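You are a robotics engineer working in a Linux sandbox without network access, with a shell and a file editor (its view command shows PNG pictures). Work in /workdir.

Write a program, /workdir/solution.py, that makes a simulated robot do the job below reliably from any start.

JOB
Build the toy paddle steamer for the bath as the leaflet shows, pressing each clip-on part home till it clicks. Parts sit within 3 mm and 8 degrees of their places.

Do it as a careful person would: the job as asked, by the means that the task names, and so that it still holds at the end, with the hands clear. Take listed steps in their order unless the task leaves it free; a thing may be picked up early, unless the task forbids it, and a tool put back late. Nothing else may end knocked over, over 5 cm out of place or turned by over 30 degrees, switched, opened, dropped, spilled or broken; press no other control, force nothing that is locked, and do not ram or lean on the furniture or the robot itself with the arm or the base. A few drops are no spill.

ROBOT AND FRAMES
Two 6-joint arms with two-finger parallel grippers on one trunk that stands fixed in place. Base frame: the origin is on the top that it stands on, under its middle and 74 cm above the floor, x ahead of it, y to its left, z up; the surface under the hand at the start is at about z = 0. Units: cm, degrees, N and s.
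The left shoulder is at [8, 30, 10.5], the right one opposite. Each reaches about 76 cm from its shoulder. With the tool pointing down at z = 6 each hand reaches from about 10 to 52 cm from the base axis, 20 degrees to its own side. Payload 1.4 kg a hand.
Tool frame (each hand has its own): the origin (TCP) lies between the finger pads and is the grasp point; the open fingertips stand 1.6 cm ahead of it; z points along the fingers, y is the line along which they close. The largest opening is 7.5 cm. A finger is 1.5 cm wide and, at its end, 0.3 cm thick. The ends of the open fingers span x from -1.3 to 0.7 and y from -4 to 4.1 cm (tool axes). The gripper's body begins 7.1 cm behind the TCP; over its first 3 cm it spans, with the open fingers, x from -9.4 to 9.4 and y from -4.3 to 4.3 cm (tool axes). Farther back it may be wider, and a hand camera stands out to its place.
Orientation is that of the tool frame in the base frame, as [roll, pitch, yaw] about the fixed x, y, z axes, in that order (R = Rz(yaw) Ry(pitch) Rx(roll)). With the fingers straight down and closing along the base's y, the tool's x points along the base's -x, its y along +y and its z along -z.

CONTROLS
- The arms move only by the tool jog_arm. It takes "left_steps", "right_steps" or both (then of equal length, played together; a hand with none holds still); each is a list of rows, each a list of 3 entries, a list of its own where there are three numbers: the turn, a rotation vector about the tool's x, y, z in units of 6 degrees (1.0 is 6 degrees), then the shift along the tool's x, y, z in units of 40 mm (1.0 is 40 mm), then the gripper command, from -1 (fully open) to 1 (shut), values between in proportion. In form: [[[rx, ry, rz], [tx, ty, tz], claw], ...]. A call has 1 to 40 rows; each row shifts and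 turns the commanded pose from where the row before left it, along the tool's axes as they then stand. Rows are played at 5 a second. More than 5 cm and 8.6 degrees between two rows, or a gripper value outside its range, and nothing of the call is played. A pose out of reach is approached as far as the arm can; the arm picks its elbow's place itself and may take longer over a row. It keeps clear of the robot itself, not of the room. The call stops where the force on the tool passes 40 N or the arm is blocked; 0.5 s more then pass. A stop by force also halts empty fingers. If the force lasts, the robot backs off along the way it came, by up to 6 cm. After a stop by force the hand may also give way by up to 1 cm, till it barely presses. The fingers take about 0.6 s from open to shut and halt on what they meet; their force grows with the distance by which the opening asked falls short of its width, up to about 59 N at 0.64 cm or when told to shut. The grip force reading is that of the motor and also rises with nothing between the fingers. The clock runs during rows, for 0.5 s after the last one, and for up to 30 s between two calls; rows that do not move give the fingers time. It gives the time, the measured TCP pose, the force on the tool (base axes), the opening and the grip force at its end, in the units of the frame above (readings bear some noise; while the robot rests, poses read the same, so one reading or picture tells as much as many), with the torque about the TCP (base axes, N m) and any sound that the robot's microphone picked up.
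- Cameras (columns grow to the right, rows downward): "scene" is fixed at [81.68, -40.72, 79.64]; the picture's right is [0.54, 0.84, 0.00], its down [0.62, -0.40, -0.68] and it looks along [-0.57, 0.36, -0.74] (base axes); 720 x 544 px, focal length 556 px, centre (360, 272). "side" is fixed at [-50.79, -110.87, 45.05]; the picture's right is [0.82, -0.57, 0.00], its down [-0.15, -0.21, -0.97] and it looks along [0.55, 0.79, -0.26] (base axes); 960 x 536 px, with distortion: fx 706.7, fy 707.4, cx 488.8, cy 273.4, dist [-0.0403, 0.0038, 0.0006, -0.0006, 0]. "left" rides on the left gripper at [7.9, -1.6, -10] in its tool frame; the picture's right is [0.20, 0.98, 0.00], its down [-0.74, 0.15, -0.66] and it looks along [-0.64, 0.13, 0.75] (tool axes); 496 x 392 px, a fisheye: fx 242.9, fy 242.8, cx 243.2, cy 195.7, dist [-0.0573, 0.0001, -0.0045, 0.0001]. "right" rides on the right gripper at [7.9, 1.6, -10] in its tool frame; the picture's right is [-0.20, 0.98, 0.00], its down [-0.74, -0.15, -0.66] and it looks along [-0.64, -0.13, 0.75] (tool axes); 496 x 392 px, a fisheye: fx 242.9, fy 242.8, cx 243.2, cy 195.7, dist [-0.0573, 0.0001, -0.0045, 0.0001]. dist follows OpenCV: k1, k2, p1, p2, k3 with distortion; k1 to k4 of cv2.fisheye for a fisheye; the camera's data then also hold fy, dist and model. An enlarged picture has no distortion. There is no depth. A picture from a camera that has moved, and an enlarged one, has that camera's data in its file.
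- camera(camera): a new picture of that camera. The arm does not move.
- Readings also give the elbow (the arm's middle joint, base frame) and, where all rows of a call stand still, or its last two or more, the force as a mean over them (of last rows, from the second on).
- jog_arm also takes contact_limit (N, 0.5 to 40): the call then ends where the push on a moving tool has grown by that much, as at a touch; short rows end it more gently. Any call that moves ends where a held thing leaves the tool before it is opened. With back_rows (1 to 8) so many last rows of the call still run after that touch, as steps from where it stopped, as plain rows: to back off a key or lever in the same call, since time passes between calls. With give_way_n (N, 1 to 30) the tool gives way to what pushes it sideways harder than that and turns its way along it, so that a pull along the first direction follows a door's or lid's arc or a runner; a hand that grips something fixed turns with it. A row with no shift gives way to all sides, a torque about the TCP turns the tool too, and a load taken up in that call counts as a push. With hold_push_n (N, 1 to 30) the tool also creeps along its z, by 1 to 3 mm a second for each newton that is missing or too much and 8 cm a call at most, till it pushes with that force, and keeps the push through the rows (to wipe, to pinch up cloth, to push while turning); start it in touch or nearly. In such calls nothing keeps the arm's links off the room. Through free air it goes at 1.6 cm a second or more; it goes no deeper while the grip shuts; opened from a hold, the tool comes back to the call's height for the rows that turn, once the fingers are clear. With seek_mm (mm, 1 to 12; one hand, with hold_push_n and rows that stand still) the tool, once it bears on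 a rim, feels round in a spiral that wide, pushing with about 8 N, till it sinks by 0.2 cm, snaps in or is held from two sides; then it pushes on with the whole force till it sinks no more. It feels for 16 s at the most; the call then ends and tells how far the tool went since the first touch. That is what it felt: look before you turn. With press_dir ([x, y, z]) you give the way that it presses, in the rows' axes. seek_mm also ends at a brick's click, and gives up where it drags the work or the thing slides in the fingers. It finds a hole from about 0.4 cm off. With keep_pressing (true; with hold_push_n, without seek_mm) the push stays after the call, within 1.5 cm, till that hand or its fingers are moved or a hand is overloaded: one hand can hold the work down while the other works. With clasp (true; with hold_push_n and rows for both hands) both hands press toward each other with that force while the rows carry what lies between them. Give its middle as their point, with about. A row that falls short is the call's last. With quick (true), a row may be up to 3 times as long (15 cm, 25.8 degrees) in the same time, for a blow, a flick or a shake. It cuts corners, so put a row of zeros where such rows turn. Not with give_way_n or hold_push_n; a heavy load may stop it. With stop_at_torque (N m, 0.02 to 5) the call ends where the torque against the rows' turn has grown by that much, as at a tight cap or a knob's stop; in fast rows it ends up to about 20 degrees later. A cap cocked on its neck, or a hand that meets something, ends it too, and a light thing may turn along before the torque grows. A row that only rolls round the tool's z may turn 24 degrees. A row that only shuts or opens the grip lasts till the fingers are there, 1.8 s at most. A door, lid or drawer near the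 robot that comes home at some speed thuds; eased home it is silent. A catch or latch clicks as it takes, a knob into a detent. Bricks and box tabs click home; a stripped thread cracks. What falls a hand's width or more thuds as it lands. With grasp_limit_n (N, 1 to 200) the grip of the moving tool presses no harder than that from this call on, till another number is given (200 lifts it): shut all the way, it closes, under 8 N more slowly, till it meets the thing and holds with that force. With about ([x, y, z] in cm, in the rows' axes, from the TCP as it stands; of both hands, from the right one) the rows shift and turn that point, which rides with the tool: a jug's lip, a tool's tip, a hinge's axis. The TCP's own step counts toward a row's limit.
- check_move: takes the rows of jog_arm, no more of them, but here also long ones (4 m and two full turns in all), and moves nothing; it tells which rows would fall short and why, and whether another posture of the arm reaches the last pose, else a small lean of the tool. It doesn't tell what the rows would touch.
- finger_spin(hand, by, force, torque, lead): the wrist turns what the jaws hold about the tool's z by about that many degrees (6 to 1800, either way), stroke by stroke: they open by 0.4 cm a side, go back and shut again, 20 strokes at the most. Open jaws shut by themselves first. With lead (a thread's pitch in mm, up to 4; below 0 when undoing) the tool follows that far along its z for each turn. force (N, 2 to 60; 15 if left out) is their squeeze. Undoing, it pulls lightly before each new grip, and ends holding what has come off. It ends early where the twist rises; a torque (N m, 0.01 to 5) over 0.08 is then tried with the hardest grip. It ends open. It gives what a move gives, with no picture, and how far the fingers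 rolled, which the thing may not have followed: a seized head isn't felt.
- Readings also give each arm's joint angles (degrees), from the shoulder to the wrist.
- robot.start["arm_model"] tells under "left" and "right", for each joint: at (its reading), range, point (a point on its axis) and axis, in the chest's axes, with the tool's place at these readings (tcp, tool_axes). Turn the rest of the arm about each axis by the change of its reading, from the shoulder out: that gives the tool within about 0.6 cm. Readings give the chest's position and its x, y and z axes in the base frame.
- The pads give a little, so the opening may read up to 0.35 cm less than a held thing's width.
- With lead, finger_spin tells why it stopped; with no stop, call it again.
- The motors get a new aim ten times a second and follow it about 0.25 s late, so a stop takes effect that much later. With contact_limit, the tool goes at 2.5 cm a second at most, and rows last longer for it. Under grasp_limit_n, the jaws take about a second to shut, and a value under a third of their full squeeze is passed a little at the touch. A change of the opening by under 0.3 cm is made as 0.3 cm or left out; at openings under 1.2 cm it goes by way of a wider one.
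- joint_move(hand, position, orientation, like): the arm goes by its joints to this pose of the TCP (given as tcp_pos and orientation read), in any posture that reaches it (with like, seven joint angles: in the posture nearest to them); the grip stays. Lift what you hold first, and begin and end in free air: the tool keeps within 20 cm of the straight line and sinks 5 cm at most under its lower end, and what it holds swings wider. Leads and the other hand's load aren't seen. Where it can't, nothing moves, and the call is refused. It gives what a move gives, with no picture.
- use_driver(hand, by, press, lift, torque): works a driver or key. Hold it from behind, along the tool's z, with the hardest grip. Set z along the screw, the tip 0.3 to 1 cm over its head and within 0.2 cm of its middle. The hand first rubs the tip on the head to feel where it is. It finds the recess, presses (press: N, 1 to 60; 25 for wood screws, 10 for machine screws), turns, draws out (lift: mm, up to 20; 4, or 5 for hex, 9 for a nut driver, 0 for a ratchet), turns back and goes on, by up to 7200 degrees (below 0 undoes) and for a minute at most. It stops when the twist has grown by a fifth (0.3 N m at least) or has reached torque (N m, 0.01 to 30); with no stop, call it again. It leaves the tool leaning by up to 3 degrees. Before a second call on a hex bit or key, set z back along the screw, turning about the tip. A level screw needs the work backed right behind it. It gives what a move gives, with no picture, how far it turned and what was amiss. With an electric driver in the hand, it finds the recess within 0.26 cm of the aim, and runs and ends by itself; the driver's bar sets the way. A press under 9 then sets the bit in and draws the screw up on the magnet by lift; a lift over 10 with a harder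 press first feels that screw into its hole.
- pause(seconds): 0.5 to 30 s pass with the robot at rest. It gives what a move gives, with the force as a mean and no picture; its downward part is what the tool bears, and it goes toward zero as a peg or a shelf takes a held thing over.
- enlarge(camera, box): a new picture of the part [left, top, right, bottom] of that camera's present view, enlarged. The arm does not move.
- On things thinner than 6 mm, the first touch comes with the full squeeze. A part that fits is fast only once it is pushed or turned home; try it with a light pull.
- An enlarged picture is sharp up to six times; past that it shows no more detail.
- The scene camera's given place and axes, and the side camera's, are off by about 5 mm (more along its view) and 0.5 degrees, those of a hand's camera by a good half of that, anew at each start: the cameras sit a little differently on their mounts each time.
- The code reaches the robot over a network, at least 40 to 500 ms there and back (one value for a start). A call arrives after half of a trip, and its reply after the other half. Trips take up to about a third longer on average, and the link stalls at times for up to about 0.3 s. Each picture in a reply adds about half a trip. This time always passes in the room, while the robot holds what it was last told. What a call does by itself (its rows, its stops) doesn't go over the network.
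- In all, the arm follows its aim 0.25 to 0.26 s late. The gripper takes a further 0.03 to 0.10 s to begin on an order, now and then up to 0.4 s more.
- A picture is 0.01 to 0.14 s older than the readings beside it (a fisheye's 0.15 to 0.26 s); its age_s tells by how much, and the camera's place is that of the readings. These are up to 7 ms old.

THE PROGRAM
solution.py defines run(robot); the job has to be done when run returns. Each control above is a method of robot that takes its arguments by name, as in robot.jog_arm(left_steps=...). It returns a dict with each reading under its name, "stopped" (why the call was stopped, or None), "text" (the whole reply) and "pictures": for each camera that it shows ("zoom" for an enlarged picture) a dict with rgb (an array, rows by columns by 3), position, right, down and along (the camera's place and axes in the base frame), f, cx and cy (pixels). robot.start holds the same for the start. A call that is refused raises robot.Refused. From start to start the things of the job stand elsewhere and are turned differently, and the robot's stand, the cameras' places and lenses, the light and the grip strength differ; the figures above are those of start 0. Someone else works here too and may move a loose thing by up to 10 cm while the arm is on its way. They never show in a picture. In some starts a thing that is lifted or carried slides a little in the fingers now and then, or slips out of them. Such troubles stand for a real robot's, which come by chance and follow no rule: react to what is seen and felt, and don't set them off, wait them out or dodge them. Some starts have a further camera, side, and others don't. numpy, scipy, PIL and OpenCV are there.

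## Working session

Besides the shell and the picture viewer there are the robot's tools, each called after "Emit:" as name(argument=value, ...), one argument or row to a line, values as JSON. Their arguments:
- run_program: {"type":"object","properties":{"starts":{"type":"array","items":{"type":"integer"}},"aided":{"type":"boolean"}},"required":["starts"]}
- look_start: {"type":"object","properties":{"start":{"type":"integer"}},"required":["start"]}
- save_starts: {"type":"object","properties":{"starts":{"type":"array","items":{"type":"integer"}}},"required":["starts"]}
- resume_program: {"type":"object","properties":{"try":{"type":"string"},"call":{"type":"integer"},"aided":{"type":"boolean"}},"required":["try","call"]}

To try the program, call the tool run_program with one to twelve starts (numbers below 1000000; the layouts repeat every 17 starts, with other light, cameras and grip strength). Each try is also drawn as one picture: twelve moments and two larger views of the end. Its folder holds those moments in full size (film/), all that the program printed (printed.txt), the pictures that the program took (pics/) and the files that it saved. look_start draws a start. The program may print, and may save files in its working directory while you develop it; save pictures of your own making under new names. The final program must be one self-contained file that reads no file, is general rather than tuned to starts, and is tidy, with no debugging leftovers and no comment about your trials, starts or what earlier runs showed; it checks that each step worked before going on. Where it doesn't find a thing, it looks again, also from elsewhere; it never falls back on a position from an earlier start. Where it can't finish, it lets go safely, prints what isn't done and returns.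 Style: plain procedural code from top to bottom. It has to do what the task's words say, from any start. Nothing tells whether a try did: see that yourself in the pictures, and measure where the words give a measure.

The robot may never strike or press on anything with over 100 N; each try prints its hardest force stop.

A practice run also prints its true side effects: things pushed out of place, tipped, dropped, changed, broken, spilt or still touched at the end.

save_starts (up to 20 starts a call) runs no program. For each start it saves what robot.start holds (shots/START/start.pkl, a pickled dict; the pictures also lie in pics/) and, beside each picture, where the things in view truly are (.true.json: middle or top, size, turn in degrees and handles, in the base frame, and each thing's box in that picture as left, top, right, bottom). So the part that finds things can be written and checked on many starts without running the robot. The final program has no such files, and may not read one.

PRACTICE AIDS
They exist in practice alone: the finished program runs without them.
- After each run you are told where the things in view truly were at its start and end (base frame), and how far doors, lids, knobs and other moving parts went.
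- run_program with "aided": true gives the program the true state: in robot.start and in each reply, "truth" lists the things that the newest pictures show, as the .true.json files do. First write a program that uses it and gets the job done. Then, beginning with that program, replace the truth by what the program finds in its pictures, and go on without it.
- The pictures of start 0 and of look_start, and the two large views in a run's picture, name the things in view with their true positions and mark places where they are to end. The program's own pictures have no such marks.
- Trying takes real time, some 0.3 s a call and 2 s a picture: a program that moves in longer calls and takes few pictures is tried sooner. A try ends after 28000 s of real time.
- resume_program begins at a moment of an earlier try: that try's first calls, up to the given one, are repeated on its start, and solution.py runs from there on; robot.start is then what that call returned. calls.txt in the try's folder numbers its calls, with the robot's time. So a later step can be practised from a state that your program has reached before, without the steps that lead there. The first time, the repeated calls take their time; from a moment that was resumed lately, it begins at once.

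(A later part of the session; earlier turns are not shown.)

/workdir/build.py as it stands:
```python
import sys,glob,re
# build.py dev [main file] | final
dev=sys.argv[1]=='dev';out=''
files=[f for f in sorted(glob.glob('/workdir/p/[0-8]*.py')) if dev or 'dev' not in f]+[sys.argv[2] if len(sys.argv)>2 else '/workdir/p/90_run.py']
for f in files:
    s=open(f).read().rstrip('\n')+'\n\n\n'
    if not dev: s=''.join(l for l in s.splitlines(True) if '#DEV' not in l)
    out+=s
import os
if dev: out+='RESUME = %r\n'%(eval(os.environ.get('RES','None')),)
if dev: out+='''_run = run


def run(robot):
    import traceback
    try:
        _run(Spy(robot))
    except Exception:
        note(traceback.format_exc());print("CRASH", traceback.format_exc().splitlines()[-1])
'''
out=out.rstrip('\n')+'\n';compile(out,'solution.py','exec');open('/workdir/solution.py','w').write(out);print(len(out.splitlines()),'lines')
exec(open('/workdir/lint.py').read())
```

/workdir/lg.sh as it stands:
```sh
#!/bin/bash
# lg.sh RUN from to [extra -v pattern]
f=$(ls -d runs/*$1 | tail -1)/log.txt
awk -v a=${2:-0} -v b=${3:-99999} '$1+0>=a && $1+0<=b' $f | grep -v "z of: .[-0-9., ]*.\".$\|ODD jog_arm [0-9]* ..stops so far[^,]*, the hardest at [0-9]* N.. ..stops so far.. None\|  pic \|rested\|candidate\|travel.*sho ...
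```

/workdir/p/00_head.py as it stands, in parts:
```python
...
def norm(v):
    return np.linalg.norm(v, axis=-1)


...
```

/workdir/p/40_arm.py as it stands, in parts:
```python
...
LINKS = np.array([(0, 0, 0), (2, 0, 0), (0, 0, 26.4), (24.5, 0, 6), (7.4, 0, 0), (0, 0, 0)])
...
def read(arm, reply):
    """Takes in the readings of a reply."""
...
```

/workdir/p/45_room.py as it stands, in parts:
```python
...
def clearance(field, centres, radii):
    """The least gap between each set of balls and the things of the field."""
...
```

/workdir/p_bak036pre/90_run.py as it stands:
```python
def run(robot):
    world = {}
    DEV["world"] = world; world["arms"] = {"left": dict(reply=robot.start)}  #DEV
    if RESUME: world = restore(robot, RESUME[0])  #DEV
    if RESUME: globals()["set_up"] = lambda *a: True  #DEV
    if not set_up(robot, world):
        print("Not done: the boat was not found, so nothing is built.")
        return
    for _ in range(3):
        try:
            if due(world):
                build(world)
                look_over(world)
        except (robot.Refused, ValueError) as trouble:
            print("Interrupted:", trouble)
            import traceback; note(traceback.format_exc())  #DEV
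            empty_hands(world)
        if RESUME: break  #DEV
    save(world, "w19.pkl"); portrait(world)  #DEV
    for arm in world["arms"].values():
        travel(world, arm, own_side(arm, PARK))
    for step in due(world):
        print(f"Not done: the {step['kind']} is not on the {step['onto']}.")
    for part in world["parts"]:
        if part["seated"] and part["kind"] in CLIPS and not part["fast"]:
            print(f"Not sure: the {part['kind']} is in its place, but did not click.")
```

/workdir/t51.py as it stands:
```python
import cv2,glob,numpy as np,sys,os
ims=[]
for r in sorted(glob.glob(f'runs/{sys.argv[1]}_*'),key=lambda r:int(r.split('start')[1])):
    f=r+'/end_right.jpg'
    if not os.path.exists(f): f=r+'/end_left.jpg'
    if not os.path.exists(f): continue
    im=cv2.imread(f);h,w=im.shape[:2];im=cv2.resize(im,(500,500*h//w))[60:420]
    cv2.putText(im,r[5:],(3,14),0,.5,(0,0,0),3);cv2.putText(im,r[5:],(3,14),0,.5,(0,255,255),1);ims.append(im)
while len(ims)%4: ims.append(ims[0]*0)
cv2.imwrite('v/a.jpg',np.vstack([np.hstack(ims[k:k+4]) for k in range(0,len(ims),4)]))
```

```bash
cd /workdir && W=170 ./lg.sh 038_start668 1735 1757 'pic\|rested\|hover\|ODD' | tail -32; echo; W=200 ./lg.sh 038_start716 1185 1240 'pic\|rested\|hover\|hardest press of base, trunk or arm so far: [0-9]* N.\]$' | tail -60
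```

```text
1735.0 #1111 locate right reach 0.25 support 0.74 n 294 [-0.03 -0.03 0.14] [0.05 -0.01 0.08] chi 2.7
1735.0 #1111 settled cabin 0.70 n 289 [-0.27 0.38 0.99] [-0.05 -0.06 0.01]
1735.0 #1111 align [-0. 0.15 -0.33] [-0.06 -0.04 -0.08] [7.9 5.4 3.2] [0.39 -1.82 2.42 -1.83 0.52 -0.46]
1737.1 #1112 down 0.67 [0.07 -0.08 0.61] [8.8 3.7 1.7]
1738.2 #1113 down 0.37 [0. -0.01 0.42] [8.4 3.8 2.5]
1739.4 #1114 down 0.07 [-0.01 0.04 0.16] [7.4 3.2 3. ]
1740.6 #1115 down -0.23 [0.02 0.09 0.05] [5.7 1.5 5.2]
1741.8 #1116 down -0.53 [-0.03 0.11 0.04] [5.8 1.5 6.8]
1741.8 #1117 refit wheelhouse support 0.79 n 424 [0.3 0.19 0.28] [-0.01 -0.03 0.01]
1741.8 #1118 boat support 0.77 [-0.12 0.28 0.3 ] [-0.05 0.07 -0.05]
1741.8 #1118 settled cabin 0.64 n 201 [-0.17 0.24 0.69] [-0.03 0.01 -0.03]
1741.8 #1118 touch [1.07 -0.32 0.62] [0.02 0.01 0.13] entry 0.70 aim [0. 0. 0.] [5.8 1.5 6.8]
1745.3 #1119 press 8.00 [0.01 -0.1 -0.08] [-5.1 -2. 1.7] low -0.13
1746.9 #1120 press 11.50 [-0.09 -0.12 -0.25] [3.1 1.8 14. ] low -0.13
1748.5 #1121 press 15.00 [-0.21 -0.19 -0.38] [-2.9 -0.9 11.7] low -0.22
1750.0 #1122 press 18.50 [-0.26 -0.16 -0.53] [2.1 1.1 18.8] low -0.22
1752.8 #1123 pressed True True
1755.8 #1126 locate right reach 0.42 support 0.24 n 326 [0. -0.2 -0.2] [0.12 0. 0.2 ] chi 5.1
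1755.8 #1127 refit wheelhouse support 0.32 n 539 [7.89 -2.84 0.05] [-0.27 -0.12 0.66]
1755.8 #1127 IS ON? wheelhouse 0.18 free 0.00 colour 0.18 [-0.91 -4.33 -1.88] [0.03 -0.01 -0.01] False True
1755.8 #1127 RESULT wheelhouse True fast True 7
1755.8 #1127 saved w12.pkl call 1127
1755.8 #1127 STEP 12 funnel rss ['301396', '190820']
1755.8 #1127 plan funnel take 1.33 (best 0.90) put 3.61 total 4.94 (seat best 2.09) h 1 g 854 2.09 end 0 1 [49.6 0.97 8.24] 1.00
1755.8 #1127 plan funnel take 0.84 (best 0.75) put 3.61 total 4.46 (seat best 2.09) h 1 g 854 2.09 end 0 1 [49.6 0.97 8.24] 1.00
1755.8 #1128 allowed? every row is in reach

1192.0 #766 locate right reach 0.41 support 0.75 n 327 [0.15 0.15 -0.14] [-0. -0.08 0.02] chi 2.1
1192.0 #766 settled deck 0.77 n 307 [0.05 -0.35 -0.09] [0.01 0.05 0.02]
1192.0 #767 refit guard support 0.83 n 259 [0.06 1.61 0.35] [-0.02 0. -0.03]
1192.0 #767 suited turn 0.01 gap 0.30 free 16.8
1195.8 #769 locate right reach 0.36 support 0.82 n 216 [0.03 -0.24 -0.03] [-0.07 0.01 -0.09] chi 3.0
1195.8 #769 settled deck 0.85 n 330 [-0.01 -0.25 -0.11] [0.01 -0.02 0.02]
1195.8 #769 align [0.07 0.78 0.35] [-0.01 0.06 0.33] [-0.9 -0.1 2.9] [1.13 -1.21 0.87 -0.83 -0.49 -0.42]
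1198.8 #771 locate right reach 0.28 support 0.81 n 213 [0.09 -0.17 0.11] [-0.04 0.05 0. ] chi 2.4
1198.8 #771 settled deck 0.83 n 247 [-0.02 -0.48 0.07] [0.04 -0.01 0.03]
1198.8 #771 align [0.05 0.31 -0.04] [-0.19 0.05 -0.13] [-1.1 -1.6 -0.4] [0.94 -1.1 0.59 -0.65 -0.47 -0.48]
1202.0 #773 locate right reach 0.17 support 0.80 n 211 [0.03 -0.07 0.03] [-0. -0.09 -0.05] chi 4.8
1202.0 #773 settled deck 0.79 n 271 [-0.04 -0.48 -0.09] [0.08 -0.02 0.03]
1202.0 #773 align [-0.05 -0.08 0.03] [0.01 -0.01 0.2 ] [-0.7 -0.1 1.7] [1.02 -0.95 0.68 -0.79 -0.46 -0.39]
1203.7 #774 down 0.94 [0.01 -0.09 0.91] [-0.9 0.7 1.5]
1204.7 #775 down 0.64 [-0.01 -0.08 0.69] [-0.4 0.4 2.3]
1205.6 #776 down 0.34 [0.03 -0.08 0.56] [-3.8 -0.3 4.7]
1205.6 #777 refit guard support 0.81 n 241 [-0.04 0.76 -0.25] [-0.03 0.01 0. ]
1205.6 #778 boat support 0.82 [-0.04 0.09 -0.18] [-0.03 -0.01 -0.04]
1205.6 #778 settled deck 0.85 n 208 [-0.02 -0.4 0.11] [0.06 -0. 0.03]
1205.6 #778 touch [0.08 0.11 -0.24] [0.08 -0.05 0.6 ] entry 0.69 aim [0. 0. 0.] [-3.8 -0.3 4.7]
1205.6 #778 MISS guard 1 bias [0.09 -0.01 -0.01]
1207.8 #780 refit guard support 0.75 n 450 [-0.06 -0.37 -0.06] [-0.01 0.01 0. ]
1207.8 #780 suited turn 0.00 gap 0.30 free 15.7
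1211.0 #782 locate right reach 0.36 support 0.79 n 195 [0.06 -0.1 -0.03] [-0.04 0.03 -0.06] chi 1.0
1211.0 #782 settled deck 0.81 n 262 [0. -0.34 -0.03] [0.07 -0.02 0.02]
1211.0 #782 align [-0.15 0.29 -0.07] [-0.01 -0.08 0.35] [-0.2 1.3 2.6] [1.03 -0.99 0.62 -0.64 -0.34 -0.33]
1214.1 #784 locate right reach 0.24 support 0.80 n 217 [-0.04 -0.02 -0.01] [-0.03 -0.04 -0.04] chi 1.0
1214.1 #784 settled deck 0.80 n 204 [0.01 -0.2 -0.01] [0.05 -0.01 0.01]
1214.1 #784 align [0.14 0.03 -0.03] [-0.03 -0. -0.08] [-0.6 0.1 1.8] [1.07 -0.98 0.56 -0.72 -0.43 -0.43]
1216.0 #785 down 0.66 [-0.03 0.11 0.8 ] [-1.8 -1.3 3.5]
1217.0 #786 down 0.36 [0.07 0.04 0.72] [-2.8 -0.5 4.4]
1217.9 #787 down 0.06 [0.2 0.09 0.61] [-3.3 -0.7 6.2]
1217.9 #788 refit guard support 0.75 n 381 [-0.17 6.05 -0.81] [-0.2 0. 0.03]
1217.9 #789 boat support 0.80 [0.04 0.18 0.28] [-0.07 0.06 -0.05]
1217.9 #789 settled deck 0.84 n 254 [-0.07 -0.11 -0.18] [0.05 -0.01 0.01]
1217.9 #789 touch [0.33 4.64 -1.2 ] [0.35 -0.01 0.7 ] entry 0.69 aim [0.29 -0.04 -0.01] [-3.3 -0.7 6.2]
1217.9 #790 ODD jog_arm 790 ['the right tool went since the first touch: [0.54, 0.09, -0.58]', 'stopped in row 3 (right hand): the force on the tool passed its limit at 46 N (the readings are from aft
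1227.9 #790 SEEK 4 [0.61 0.1 -0.71] [-0.6 -0.4 3.8] tool z [0.97 -0. -0.23]
1227.9 #791 refit guard support 0.78 n 346 [-1.33 25.8 1.78] [-0.62 -0.02 0.1 ]
1227.9 #792 boat support 0.80 [0.13 0.07 0.05] [-0.07 0.13 -0.14]
1227.9 #792 settled deck 0.77 n 262 [0.01 0.23 -0.13] [-0.03 0.07 -0.02]
1227.9 #792 sought [0.46 24.94 -0.1 ] [0.05 -0.04 0.38] [-0.6 -0.4 3.8]
1227.9 #792 MISS guard 2 bias [0.03 -0. -0. ]
1230.7 #794 refit guard support 0.77 n 448 [1.27 0.04 -0.08] [0.02 0.02 0.01]
1230.7 #794 suited turn 0.55 gap -5.95 free -47.7
1230.7 #794 PUT BACK guard 0.17
```

```bash
cd /workdir; ls /tmp/bash_jobs.1000/1bf6801d6aff; cat /tmp/bash_jobs.1000/1bf6801d6aff/rc 2>/dev/null; ps aux | grep t19 | head; wc v/p1.txt v/p2.txt; cat v/p1.txt | head -60
```

```text
pid
rc
stderr
stdout
waiter
0
agent    18329  0.0  0.0   4320  2644 ?        S    17:26   0:00 grep t19
   8   68 1120 v/p1.txt
   9   73 1285 v/p2.txt
  17  141 2405 total
0 62s ['230748'] guar:r6(35>54)r2(4>5) whee:r6(5>4)r4(39>50)r2(10>10) ring:?D??D??D?NONE[16. 23.  0.] flag:l16(2>1)r12(26>70)r3(20>20)
1 47s ['230748'] ball:l5(43>29)r3(4>4) lant:l7(8>8)l4(46>39) knob:[flag]l5(0>0)l8(37>65) guar:r6(45>44)r3(20>19) guar:r9(4>4)l6(45>44)r2(4>4) bask:l5(0>0)r3(15>14)
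2 327s ['231876'] knob:l26(23>23)l24(10>10)l24(10>10)l24(10>10)l24(10>10)?D??D??D?NONE[29.  8.  2.] guar:r7(28>54)r2(0>0) flag:r18(12>11)r13(52>39)r4(19>19)
3 52s ['240536'] knob:l12(2>2)l8(37>64) guar:r6(34>54)r2(10>9) flag:l17(7>6)r13(47>44)r3(24>24)
4 68s ['242200'] knob:l11(7>7)r8(37>65) guar:l7(45>44)r3(15>15) funn:r7(5>4)r4(45>44) bask:l5(0>0)r3(15>15) flag:l17(2>3)r13(26>70)r3(25>25)
5 97s ['246808'] ball:l7(47>40)l3(10>9) lant:l7(23>23)l4(46>39) knob:l11(2>2)l8(37>65) guar:l7(44>44)l3(20>19) guar:l10(0>0)l6(45>44)l2(4>4) funn:?D??D??D?NONE[ 41. -13.   2.] funn:?D??D??D?NONE[ 34. -37.   1.] flag:l17(7>8)r13(52>39)r3(24>24)
6 54s ['261216'] funn:r6(25>25)r4(49>39) flag:r21(17>18)r13(52>39)r3(29>29)
7 49s ['261216'] ball:l8(20>19)l6(39>50)r3(10>10) knob:l9(47>54)l2(20>20) flag:l17(7>6)r13(47>44)r3(25>25)
```

```bash
cd /workdir; cat t19.py
```

```text
# offline run of the planner: t19.py [layouts] [-k kinds]
from cmp import *
import dev
a=sys.argv[1:];kinds=None
if '-k' in a: kinds=a[a.index('-k')+1].split(',');a=a[:a.index('-k')]
def fixed(s):
    w=W(s);tr=truth(s);P=[];B=[]
    for a_ in w['arms'].values(): a_['world']=w
    for p in w['parts']: p['failed']=0;p['moves']=0
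    bad={(2,'ballast'):(36.2,13.4,2.1),(7,'roof'):(49.8,-42.3,1.3),(13,'roof'):(38.2,-55.7,1.7),(15,'roof'):(52,-36.3,1.7)}
    for p in w['parts'][1:]:
        if (s,p['kind']) in bad: p['T']=shift(*(np.array(bad[s,p['kind']])-SHAPES[p['kind']]['middle']))
        c=middle_of(p['kind'],p['T']);ts=[t for t in tr if NAMES.get(t['name'])==p['kind']]
        t=min(ts,key=lambda t:norm(c-t['centre'])) if ts else None
        if t and norm(c-t['centre'])<5: P.append(p);B.append(t['centre'])
    hx=37.45 if s==0 else 42.45;hy=w['boat'][1,3];hy=np.round((hy+7.5)/5)*5-7.53
    M=w['boat']@inv(pose(rz(-90),(hx,hy,.9)))
    for p,b in zip(P,B): p['T']=shift(*(apply(M,b)-middle_of(p['kind'],p['T'])))@p['T']
    return w
def lean(T): return np.degrees(np.arccos(min(-T[2,2],1)))
txt=['']
def carry(w,m):
    p=m['part'];p['moves']+=1
    txt[0]+='%s%s%.0f(%d>%d)'%('' if p['kind']==txt[1] else '['+p['kind']+']',m['arm']['hand'][0],m['price'],lean(m['start']@m['grasp']),lean(m['end']@m['grasp']))
    p['T']=m['end'];p['seated']=m['last']
dev.carry=carry

dev.inspect=lambda *a: txt.__setitem__(0,txt[0]+'?')
dev.right_side_up=lambda *a: None
dev.drag=lambda *a: txt.__setitem__(0,txt[0]+"D")
if __name__=='__main__':
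 for s in [int(x) for x in a] or range(17):
    w=fixed(s);out=[];t0=time.process_time();w.setdefault('leaflet',w['boat']@shift(*LEAFLET_FOOT));w['ground']=fixed_heights(w)
    for p in w['parts']: p.update(fast=True,searches=0,last=None)
    for step in LEAFLET:
        txt[:]=['',step['kind']];part=None
        if not kinds and step['kind'] in ('motor','cabin','guard'): save_from_the_boat(w,step)
        if not kinds or step['kind'] in kinds:
            part=do_step(w,step)
            if not part: txt[0]+='NONE'
        part=part or [p for p in w['parts'] if p['kind']==step['kind'] and not p['seated']][0]
        if 'NONE' in txt[0]: txt[0]+=str(np.round(middle_of(part['kind'],part['T']),0))
        part['T'],part['seated']=seat_of(w,step),True
        if txt[0].count('(')>1 or 'NONE' in txt[0] or '?' in txt[0] or kinds and txt[0]: out.append(step['kind'][:4]+':'+txt[0])
```

```bash
cd /workdir; cat v/p2.txt; cat /tmp/bash_jobs.1000/1bf6801d6aff/stdout | head -30; grep -n "def arm_clearance" -A45 p/45_room.py
```

```text
8 59s ['229596'] ball:l7(9>10)r6(50>40)r3(4>4) barr:l4(29>10)r2(4>4) knob:l11(12>12)l8(37>65) guar:r9(0>0)r6(45>44)r2(10>10) bask:l5(14>14)r3(15>14) flag:r15(47>44)r4(24>24)
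9 67s ['229596'] lant:l7(23>23)l4(46>40) knob:l12(2>2)l8(37>65) funn:r6(0>0)r3(40>50)
10 56s ['233788'] ball:l5(9>10)r3(0>0) lant:l7(3>3)r4(46>39) barr:l4(15>15)r2(4>4) funn:r7(1>0)r4(44>44) flag:r14(47>44)r4(19>19)
11 37s ['233788'] moto:[deck]r7(4>4)[funnel]r6(24>20)l3(3>19) ball:l7(9>10)r6(40>50)r3(4>4) cabi:r3(4>4)r2(10>9) guar:r6(34>54)r2(4>4)
12 56s ['241756'] moto:[funnel]r7(45>45)l3(21>29) knob:l9(47>54)l2(9>9) cabi:r4(15>15)l2(15>14) guar:r6(32>50)l2(4>4) ring:?D??D??D?NONE[23. 33.  0.] flag:l18(2>1)r14(52>39)r3(34>34)
13 51s ['246992'] ball:l7(20>20)r5(40>50)r3(0>0) knob:l14(26>7)l8(37>64) guar:r9(0>0)r6(45>44)r2(0>0) bask:l5(0>0)r2(10>9) flag:r16(29>64)r3(14>14)
14 50s ['246992'] ball:l5(26>45)r3(4>4) lant:l9(26>10)l4(51>34) knob:l12(24>2)l7(42>60) guar:r6(44>44)r2(10>9) funn:r6(10>10)l4(45>44) bask:l5(24>24)r2(15>14)
15 60s ['246992'] moto:[funnel]r8(25>9)l2(10>9) lant:l7(8>8)l4(46>40) barr:l6(40>50)r2(4>4) knob:l12(2>2)l7(42>60) funn:r6(5>4)l3(45>44)
16 56s ['254716'] knob:l11(20>12)r7(42>60) guar:r7(46>44)r3(15>15) guar:r9(4>4)r6(45>44)r2(10>10) flag:l17(12>11)r13(47>45)r3(25>25)
19:def W(s):
20-    return pickle.load(open(sorted(glob.glob(f'/workdir/runs/0[12][901]_start{s}/world.pkl'))[-1],'rb'))
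0 62s ['230748'] guar:r6(35>54)r2(4>5) whee:r6(5>4)r4(39>50)r2(10>10) ring:?D??D??D?NONE[16. 23.  0.] flag:l16(2>1)r12(26>70)r3(20>20)
1 47s ['230748'] ball:l5(43>29)r3(4>4) lant:l7(8>8)l4(46>39) knob:[flag]l5(0>0)l8(37>65) guar:r6(45>44)r3(20>19) guar:r9(4>4)l6(45>44)r2(4>4) bask:l5(0>0)r3(15>14)
2 327s ['231876'] knob:l26(23>23)l24(10>10)l24(10>10)l24(10>10)l24(10>10)?D??D??D?NONE[29.  8.  2.] guar:r7(28>54)r2(0>0) flag:r18(12>11)r13(52>39)r4(19>19)
3 52s ['240536'] knob:l12(2>2)l8(37>64) guar:r6(34>54)r2(10>9) flag:l17(7>6)r13(47>44)r3(24>24)
4 68s ['242200'] knob:l11(7>7)r8(37>65) guar:l7(45>44)r3(15>15) funn:r7(5>4)r4(45>44) bask:l5(0>0)r3(15>15) flag:l17(2>3)r13(26>70)r3(25>25)
5 97s ['246808'] ball:l7(47>40)l3(10>9) lant:l7(23>23)l4(46>39) knob:l11(2>2)l8(37>65) guar:l7(44>44)l3(20>19) guar:l10(0>0)l6(45>44)l2(4>4) funn:?D??D??D?NONE[ 41. -13.   2.] funn:?D??D??D?NONE[ 34. -37.   1.] flag:l17(7>8)r13(52>39)r3(24>24)
6 54s ['261216'] funn:r6(25>25)r4(49>39) flag:r21(17>18)r13(52>39)r3(29>29)
7 49s ['261216'] ball:l8(20>19)l6(39>50)r3(10>10) knob:l9(47>54)l2(20>20) flag:l17(7>6)r13(47>44)r3(25>25)
8 59s ['229596'] ball:l7(9>10)r6(50>40)r3(4>4) barr:l4(29>10)r2(4>4) knob:l11(12>12)l8(37>65) guar:r9(0>0)r6(45>44)r2(10>10) bask:l5(14>14)r3(15>14) flag:r15(47>44)r4(24>24)
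9 67s ['229596'] lant:l7(23>23)l4(46>40) knob:l12(2>2)l8(37>65) funn:r6(0>0)r3(40>50)
10 56s ['233788'] ball:l5(9>10)r3(0>0) lant:l7(3>3)r4(46>39) barr:l4(15>15)r2(4>4) funn:r7(1>0)r4(44>44) flag:r14(47>44)r4(19>19)
11 37s ['233788'] moto:[deck]r7(4>4)[funnel]r6(24>20)l3(3>19) ball:l7(9>10)r6(40>50)r3(4>4) cabi:r3(4>4)r2(10>9) guar:r6(34>54)r2(4>4)
12 56s ['241756'] moto:[funnel]r7(45>45)l3(21>29) knob:l9(47>54)l2(9>9) cabi:r4(15>15)l2(15>14) guar:r6(32>50)l2(4>4) ring:?D??D??D?NONE[23. 33.  0.] flag:l18(2>1)r14(52>39)r3(34>34)
13 51s ['246992'] ball:l7(20>20)r5(40>50)r3(0>0) knob:l14(26>7)l8(37>64) guar:r9(0>0)r6(45>44)r2(0>0) bask:l5(0>0)r2(10>9) flag:r16(29>64)r3(14>14)
14 50s ['246992'] ball:l5(26>45)r3(4>4) lant:l9(26>10)l4(51>34) knob:l12(24>2)l7(42>60) guar:r6(44>44)r2(10>9) funn:r6(10>10)l4(45>44) bask:l5(24>24)r2(15>14)
15 60s ['246992'] moto:[funnel]r8(25>9)l2(10>9) lant:l7(8>8)l4(46>40) barr:l6(40>50)r2(4>4) knob:l12(2>2)l7(42>60) funn:r6(5>4)l3(45>44)
16 56s ['254716'] knob:l11(20>12)r7(42>60) guar:r7(46>44)r3(15>15) guar:r9(4>4)r6(45>44)r2(10>10) flag:l17(12>11)r13(47>45)r3(25>25)
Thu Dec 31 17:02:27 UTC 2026
119:def arm_clearance(field, frames):
120-    """The clearance of the forearm, the wrist and its motor from the field, and of the hand from its own upper arm."""
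121-    def placed(points, j):
122-        return np.array(points) @ np.swapaxes(frames[:, j, :3, :3], 1, 2) + frames[:, j, None, :3, 3]
123-
124-    shoulder, elbow = frames[:, 1, None, :3, 3], frames[:, 2, None, :3, 3]
125-    balls = np.hstack([placed(np.linspace(0, LINKS[3], 5), 2), placed([LINKS[4], (7, 0, 5.3), (7, 0, 8.3)], 3)])
126-    ends = placed([(9, 0, -11), (0, 0, 0), (-8, 0, -7)], 6)
127-    share = np.clip(((ends - shoulder) * (elbow - shoulder)).sum(-1, keepdims=True) / norm(LINKS[2]) ** 2, 0, 1)
128-    return np.minimum(clearance(field, balls, np.r_[[4.8] * 6, 3.7, 3.7]),
129-                      norm(ends - shoulder - share * (elbow - shoulder)).min(1) - 7)
130-
131-
132-def clearance_at(arm, field, q, opening):
133-    """The clearance of the arm and of what it holds, at each of the postures q."""
134-    frames = frames_of(arm, q)
135-    T = frames[:, 6]
136-    gap = np.minimum(hand_clearance(field, T, opening), arm_clearance(field, frames))
137-    if arm["held"]:
138-        kind = arm["held"]["kind"]
139-        points = apply(arm["held"]["grip"], skin(kind)[:int(80 * SHAPES[kind]["radius"])])
140-        gap = np.minimum(gap, clearance(field, points @ np.swapaxes(T[:, :3, :3], 1, 2) + T[:, None, :3, 3], 0.1))
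141-    return gap
142-
143-
144-def raised(arm, q, height):
145-    """A posture near q with the tool higher by about this much; the tool leans outward where it has to."""
146-    for lean in (0, 1, 2, 3):
147-        T = shift(0, 0, height) @ tool(arm, q)
148-        T[:3, :3] = rot(-np.radians(lean * height) * frames_of(arm, q)[1, :3, 1]) @ T[:3, :3]
149-        if leeway(arm, posture(arm, T)) > 0:
150-            return posture(arm, T)
151-    return q - [0, 1.3 * height, 0, 0, 0, 0]
152-
153-
154-def exits(arm, q):
155-    """Ways from a posture into the open: upward, or back along the fingers first."""
156-    back = posture(arm, tool(arm, q) @ shift(0, 0, -5))
157-    return ([[raised(arm, q, h) for h in heights] for heights in ((2,), (5,), (3, 10), (5, 16))]
158-            + [[back, raised(arm, back, h)] for h in (3, 10) if leeway(arm, back) > 0])
159-
160-
161-def clear_way(field, arm, goal, high):
162-    """The shortest of some ways to a posture that keeps well clear of everything, else the roomiest.
163-
164-    There is none if the hand would meet something toward the way's end.
```

```bash
cd /workdir; diff -r p p_bak038; head -30 dev.py; cat cmp.py | head -30
```

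```text
diff -r p/45_room.py p_bak038/45_room.py
120,126c120,124
<     """The clearance of the forearm, the wrist and its motor from the field, and of the hand from its own upper arm."""
<     def placed(points, j):
<         return np.array(points) @ np.swapaxes(frames[:, j, :3, :3], 1, 2) + frames[:, j, None, :3, 3]
< 
<     shoulder, elbow = frames[:, 1, None, :3, 3], frames[:, 2, None, :3, 3]
<     balls = np.hstack([placed(np.linspace(0, LINKS[3], 5), 2), placed([LINKS[4], (7, 0, 5.3), (7, 0, 8.3)], 3)])
<     ends = placed([(9, 0, -11), (0, 0, 0), (-8, 0, -7)], 6)
---
>     """The clearance of the forearm and wrist from the field, and of the hand from its own upper arm."""
>     shoulder, elbow, wrist, hand = (frames[:, j, None, :3, 3] for j in (1, 2, 3, 4))
>     balls = np.concatenate([elbow + np.linspace(0, 1, 5)[:, None] * (wrist - elbow), hand], 1)
>     T = frames[:, 6]
>     ends = np.array([(9, 0, -11), (0, 0, 0), (-8, 0, -7)]) @ np.swapaxes(T[:, :3, :3], 1, 2) + T[:, None, :3, 3]
128,129c126
<     return np.minimum(clearance(field, balls, np.r_[[4.8] * 6, 3.7, 3.7]),
<                       norm(ends - shoulder - share * (elbow - shoulder)).min(1) - 7)
---
>     return np.minimum(clearance(field, balls, 4.8), norm(ends - shoulder - share * (elbow - shoulder)).min(1) - 7)
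diff -r p/70_seat.py p_bak038/70_seat.py
164c164
<     plain = near["support"] > free["support"] - 0.12 if free else near["support"] > 0.4 and colour > 0.5
---
>     plain = near["support"] > free["support"] - 0.12 if free else near["support"] + colour > 0.8
# dev loader: from dev import *
import sys,glob,pickle,json,time,re,os
sys.path.insert(0,'/workdir/src')
for _f in sorted(glob.glob('/workdir/p/[0-9]*.py')): exec(compile(open(_f).read(),_f,'exec'))
from util import load,mosaic,crop,sheet,ortho,proj,back
def note(*a):
    if DEV.get('verbose'): print(*a)
DEV['show']=False
def draw(view,bodies,others=(),rgb=None,k=1,count=1500):
    im=np.clip(view['image']@np.linalg.inv(OPPONENT).T,0,255).astype(np.uint8) if rgb is None else rgb.copy()
    im=cv2.resize(im,None,fx=k,fy=k,interpolation=cv2.INTER_CUBIC)
    p=edge_points(view,bodies,others,count)
    if len(p['uv']):
        w,s=edge_peaks(view,p,3);g=(s*np.exp(-.5*(w/.8)**2)).sum(1)>.1
        for uv,ok in zip((p['uv']+.5)*k,g): cv2.rectangle(im,(int(uv[0]),int(uv[1])),(int(uv[0])+(k>1),int(uv[1])+(k>1)),(0,255,0) if ok else (255,0,255),-1)
    return im
def label(im,t):
    im=np.ascontiguousarray(im);cv2.putText(im,t,(3,14),0,.45,(0,0,0),3);cv2.putText(im,t,(3,14),0,.45,(255,255,0),1);return im
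def logs(ss=(0,1,4,7,10,12)): return {s:pickle.load(open(f'/workdir/runs/007_start{s}/log.pkl','rb')) for s in ss}
def zooms(run):
    calls=[int(l.split()[0]) for l in open(run+'/calls.txt') if l.split()[-1]=='enlarge']
    fs=sorted(glob.glob(run+'/pics/*_zoom.png'),key=lambda f:int(os.path.basename(f).split('_')[0]))
    return dict(zip(calls,fs)) if len(calls)==len(fs) or len(fs)<len(calls) else {}
def loadw(f):
    w=pickle.load(open(f,'rb'));w.setdefault('leaflet',w['boat']@shift(*LEAFLET_FOOT));w['ground']=fixed_heights(w)
    for a in w['arms'].values(): a['world']=w
    return w
# cmp.py run_dir ... : compare world.pkl with truth
from dev import *
NAMES={'ballast weight':'ballast','clockwork motor':'motor','paddle shaft':'shaft','boat deck':'deck','life ring':'ring','cargo barrel':'barrel','lookout basket':'basket','winding knob':'knob','boat cabin':'cabin','paddle guard':'guard','boat funnel':'funnel','wheelhouse':'wheelhouse','wheelhouse roof':'roof'}
def truth(s):
    t={}
    for f in glob.glob(f'/workdir/shots/{s%17}/pics/*.true.json'):
        for th in json.load(open(f))['things']: t[(th['name'],tuple(th['centre']))]=th
    return list(t.values())
if __name__=='__main__':
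  for d in sys.argv[1:]:
    w=pickle.load(open(d+'/world.pkl','rb'));s=int(d.split('start')[1].strip('/'))
    print(d,'boat',w['boat'][:3,3],np.degrees(np.arctan2(w['boat'][1,0],w['boat'][0,0])))
    tr=truth(s)
    for p in w['parts'][1:]:
        if p['T'] is None: print('  ',p['kind'],'MISSING');continue
        c=apply(p['T'],SHAPES[p['kind']]['middle']);ts=[t for t in tr if NAMES.get(t['name'])==p['kind']]
        t=min(ts,key=lambda t:norm(c-t['centre'])) if ts else None
        print('   %-10s'%p['kind'],c,'tilt %3.0f'%np.degrees(np.arccos(p['T'][2,2])),*(('off',c-t['centre'],'tilt',t.get('tilt')) if t else ()))
def W(s):
    return pickle.load(open(sorted(glob.glob(f'/workdir/runs/0[12][901]_start{s}/world.pkl'))[-1],'rb'))
```

```bash
cd /workdir; cat > t19b.py <<'EOF'
# t19 with old arm_clearance
import re,sys
src=open('t19.py').read().replace("if __name__=='__main__':","""def _old(field, frames):
    shoulder, elbow, wrist, hand = (frames[:, j, None, :3, 3] for j in (1, 2, 3, 4))
    balls = np.concatenate([elbow + np.linspace(0, 1, 5)[:, None] * (wrist - elbow), hand], 1)
    T = frames[:, 6]
    ends = np.array([(9, 0, -11), (0, 0, 0), (-8, 0, -7)]) @ np.swapaxes(T[:, :3, :3], 1, 2) + T[:, None, :3, 3]
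    share = np.clip(((ends - shoulder) * (elbow - shoulder)).sum(-1, keepdims=True) / norm(LINKS[2]) ** 2, 0, 1)
    return np.minimum(clearance(field, balls, 4.8), norm(ends - shoulder - share * (elbow - shoulder)).min(1) - 7)
dev.arm_clearance=_old
if __name__=='__main__':""")
exec(src)
EOF
(timeout 550 python t19b.py 0 5 12 > v/o1.txt 2>&1 &) ; timeout 550 python t19b.py 2 > v/o2.txt 2>&1; sleep 60; cat v/o1.txt v/o2.txt
```

```text
0 54s ['230296'] guar:r6(35>54)r2(4>5) whee:r6(5>4)r4(39>50)r2(10>10) ring:?D??D??D?NONE[16. 23.  0.] flag:l16(2>1)r12(26>70)r3(20>20)
5 88s ['234264'] ball:l7(47>40)l3(10>9) lant:l7(23>23)l4(46>39) knob:l11(2>2)l8(37>65) guar:l7(44>44)l3(20>19) guar:l10(0>0)l6(45>44)l2(4>4) funn:?D??D??D?NONE[ 41. -13.   2.] funn:?D??D??D?NONE[ 34. -37.   1.] flag:l17(7>8)r13(52>39)r3(24>24)
12 50s ['241472'] moto:[funnel]r7(45>45)l3(21>29) knob:l9(47>54)l2(9>9) cabi:r4(15>15)l2(15>14) guar:r6(32>50)l2(4>4) ring:?D??D??D?NONE[23. 33.  0.] flag:l18(2>1)r14(52>39)r3(34>34)
2 294s ['230796'] knob:l26(23>23)l24(10>10)l24(10>10)l24(10>10)l24(10>10)?D??D??D?NONE[29.  8.  2.] guar:r7(28>54)r2(0>0) flag:r18(12>11)r13(52>39)r4(19>19)
```

```bash
cd /workdir; cat p/80_job.py
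```

```text
# ---------------------------------------------------------------- the job

def last_step(part):
    return [step for step in LEAFLET if step["kind"] == part["kind"]][-1]


def put_aside(world, part):
    """Moves a loose part to a free spot. Tells whether there was a way to try."""
    move = plan_move(world, part, last_step(part), True)
    if move:
        carry(world, move)
    return bool(move)


def lies_under(world, part, steps):
    """Tells whether a loose part lies where the part of one of these steps has to go, or beneath it."""
    points = apply(part["T"], skin(part["kind"])[:6000])[:, :2]
    return any(KDTree(apply(seat_of(world, step), skin(step["kind"])[:6000])[:, :2]).query(points)[0].min() < 0.4
               for step in steps)


def save_from_the_boat(world, step):
    """Moves the later parts aside that the growing boat would cover, or make hard to take."""
    for part in loose_parts(world):
        if part["T"] is not None and part["kind"] != step["kind"] and part["moves"] < 3:
            x, y, _ = apply(inv(world["boat"]), middle_of(part["kind"], part["T"]))
            later = take_price(world, part, room(world, part, last_step(part))) if abs(x) < 18 and y > -12 else 0
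            if (later > 3 and later > take_price(world, part, room(world, part)) + 1.2
                    or lies_under(world, part, LEAFLET[:LEAFLET.index(last_step(part))])):
                put_aside(world, part)


def clear_the_way(world, part, step, price):
    """Moves a loose part aside that keeps this one from being put on for less than the price. Tells if it did."""
    ends = middle_of(part["kind"], part["T"]), seat_of(world, step)[:3, 3]
    near = [(norm(ends - middle_of(p["kind"], p["T"])).min() - SHAPES[p["kind"]]["radius"], p)
            for p in loose_parts(world) if p is not part and p["moves"] < 3]
    near = [p for distance, p in sorted(near, key=lambda pair: pair[0])[:5] if distance < 13]
    for gone in [[p] for p in near] + [near]:
        rest = dict(world, parts=[p for p in world["parts"] if not any(p is other for other in gone)])
        freed = plan_move(rest, part, step)
        if freed and freed["price"] < price and any(put_aside(world, other) for other in gone):
            return True
    return False


def find_again(world, part):
    """Looks for a part whose place isn't known: round its last place first, then everywhere."""
    kind, last = part["kind"], part["last"]
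    note("FIND", kind, last)  #DEV
    part["last"] = None
    for choice in range(3 if last is not None else 0):
        if part["T"] is None:
            point = np.r_[last[:2], min(last[2], room(world)["layers"][cells(CORNER, CELLS, last)][0] + 1)]
            arm = view_from_above(world, point, 6, choice)
            for place in [point] + sightings(world, arm, kind, point):
                score, _, T = identify(world, arm, [kind], place, 1.5, True)
                if score > SURE:
                    part["T"] = T
                    return
                if score > FAINT:
                    world["leads"].append((score, kind, middle_of(kind, T)))
            follow_leads(world)
    if last is None:
        sort_out(world, part)
    for lookouts in (LOOKOUTS, MORE_LOOKOUTS):
        for arm in world["arms"].values():
            if part["T"] is None:
                survey(world, arm, lookouts, True)
                follow_leads(world)


def inspect(world, part, choice):
    """Finds the poses of a part and its neighbours anew, from a clear view."""
    kind, before = part["kind"], part["T"]
    point = middle_of(kind, before)
    arm = view_from_above(world, point, SHAPES[kind]["radius"], choice)
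    look_round(world, arm, point, part)
    part["T"] = None
    score, _, T = identify(world, arm, [kind], point, 1.2, True)
    part["T"] = T if score > GOOD else before
    look_at(world, arm, part, 0.5)


def candidates(world, step):
    """The loose parts that may serve for a step. Lost parts are looked for first."""
    for part in missing(world):
        if part["T"] is None and (part["last"] is not None or part["kind"] == step["kind"] and part["searches"] < 2):
            part["searches"] += part["last"] is None
            find_again(world, part)
    for part in loose_parts(world):
        if part["kind"] == step["kind"] == "ballast":
            right_side_up(world, part)
    blocking = [part for part in loose_parts(world) if lies_under(world, part, [step])]
    for part in blocking:
        if part["kind"] != step["kind"] and part["T"] is not None:
            put_aside(world, part)
    return ([part for part in blocking if part["kind"] == step["kind"] and part["T"] is not None]
            or [part for part in loose_parts(world) if part["kind"] == step["kind"]])


def look_over(world):
    """Tells whether the parts that only stand loose in or on the boat, and can be seen, are still in their places."""
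    note("STEP", 19, "look_over")  #DEV
    seated = [part for part in world["parts"] if part["seated"]]
    kinds = ("barrel", "ring") if any(part["kind"] == "deck" for part in seated) else ("motor", "ballast", "shaft")
    for part in seated:
        if part["kind"] in kinds:
            arm = view_from_above(world, middle_of(part["kind"], part["T"]), SHAPES[part["kind"]]["radius"])
            part["seated"] = is_on(world, arm, part, part["T"])
    return all(part["seated"] for part in seated)


def do_step(world, step):
    """Gets a part of the step's kind onto its seat, and home if it clips on. Gives that part, or nothing."""
    looks, seatings = 0, 0
    for _ in range(16):
        parts = candidates(world, step)
        moves = [plan_move(world, part, step) for part in parts]
        move = min(filter(None, moves), key=lambda move: move["price"], default=None)
        price = move["price"] if move else np.inf
        if price > 11 and any(clear_the_way(world, part, step, min(price - 3, 30)) for part in parts):
            continue
        if move:
            part = move["part"]
            carry(world, move)
            if part["seated"] and step["kind"] in CLIPS and not part["fast"]:
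                press_home(world, part)
                seatings += 1
                part["seated"] &= part["fast"] or seatings > 1
            if part["seated"]:
                return part
            if step["kind"] == "deck" and move["last"] and not look_over(world):
                return None
        elif looks == 6:
            return None
        else:
            note("NO PLAN", step["kind"])  #DEV
            if parts and not (looks % 2 and drag(world, parts[looks // 2 % len(parts)])):
                inspect(world, parts[looks // 2 % len(parts)], looks // 2)
            looks += 1
    return None


def due(world):
    """The leaflet's steps whose seats are still empty."""
    return [step for step in LEAFLET if not any(
        part["seated"] and part["kind"] == step["kind"] and norm((part["T"] - seat_of(world, step))[:2, 3]) < 1
        for part in world["parts"])]


def build(world):
    """Does the steps that are due in the leaflet's order, and stops at one that fails."""
    for step in due(world):
        k = LEAFLET.index(step)  #DEV
        if RESUME and not RESUME[1] <= k < RESUME[2]: continue  #DEV
        save(world, "w%02d%s.pkl" % (k, "b" * os.path.exists("w%02d.pkl" % k)))  #DEV
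        note("STEP", k, step["kind"], "rss", rss())  #DEV
        if step["kind"] in ("motor", "cabin", "guard"):
            save_from_the_boat(world, step)
        DEV["limit"] = DEV["call"] + 600 if "call" in DEV else 1e9  #DEV
        done = do_step(world, step)
        DEV["limit"] = 1e9  #DEV
        note("RESULT", step["kind"], bool(done), "fast", done and done["fast"], world["snap"])  #DEV
        if not done:
            return


def empty_hands(world):
    """Lifts the hands clear, and sets down what they hold."""
    for arm in world["arms"].values():
        rise_by(arm, 4)
        if arm["held"]:
            put_back(world, arm["move"])
```

```bash
cd /workdir; python t51.py 038; python build.py final; wc solution.py; grep -n "DEV\|note(\|pickle\|open(" solution.py | head; cp solution.py final_039.py; rm -rf p_bak039; cp -r p p_bak039; ls STOP 2>/dev/null
```

```text
2934 lines
  2934  19452 144448 solution.py
```

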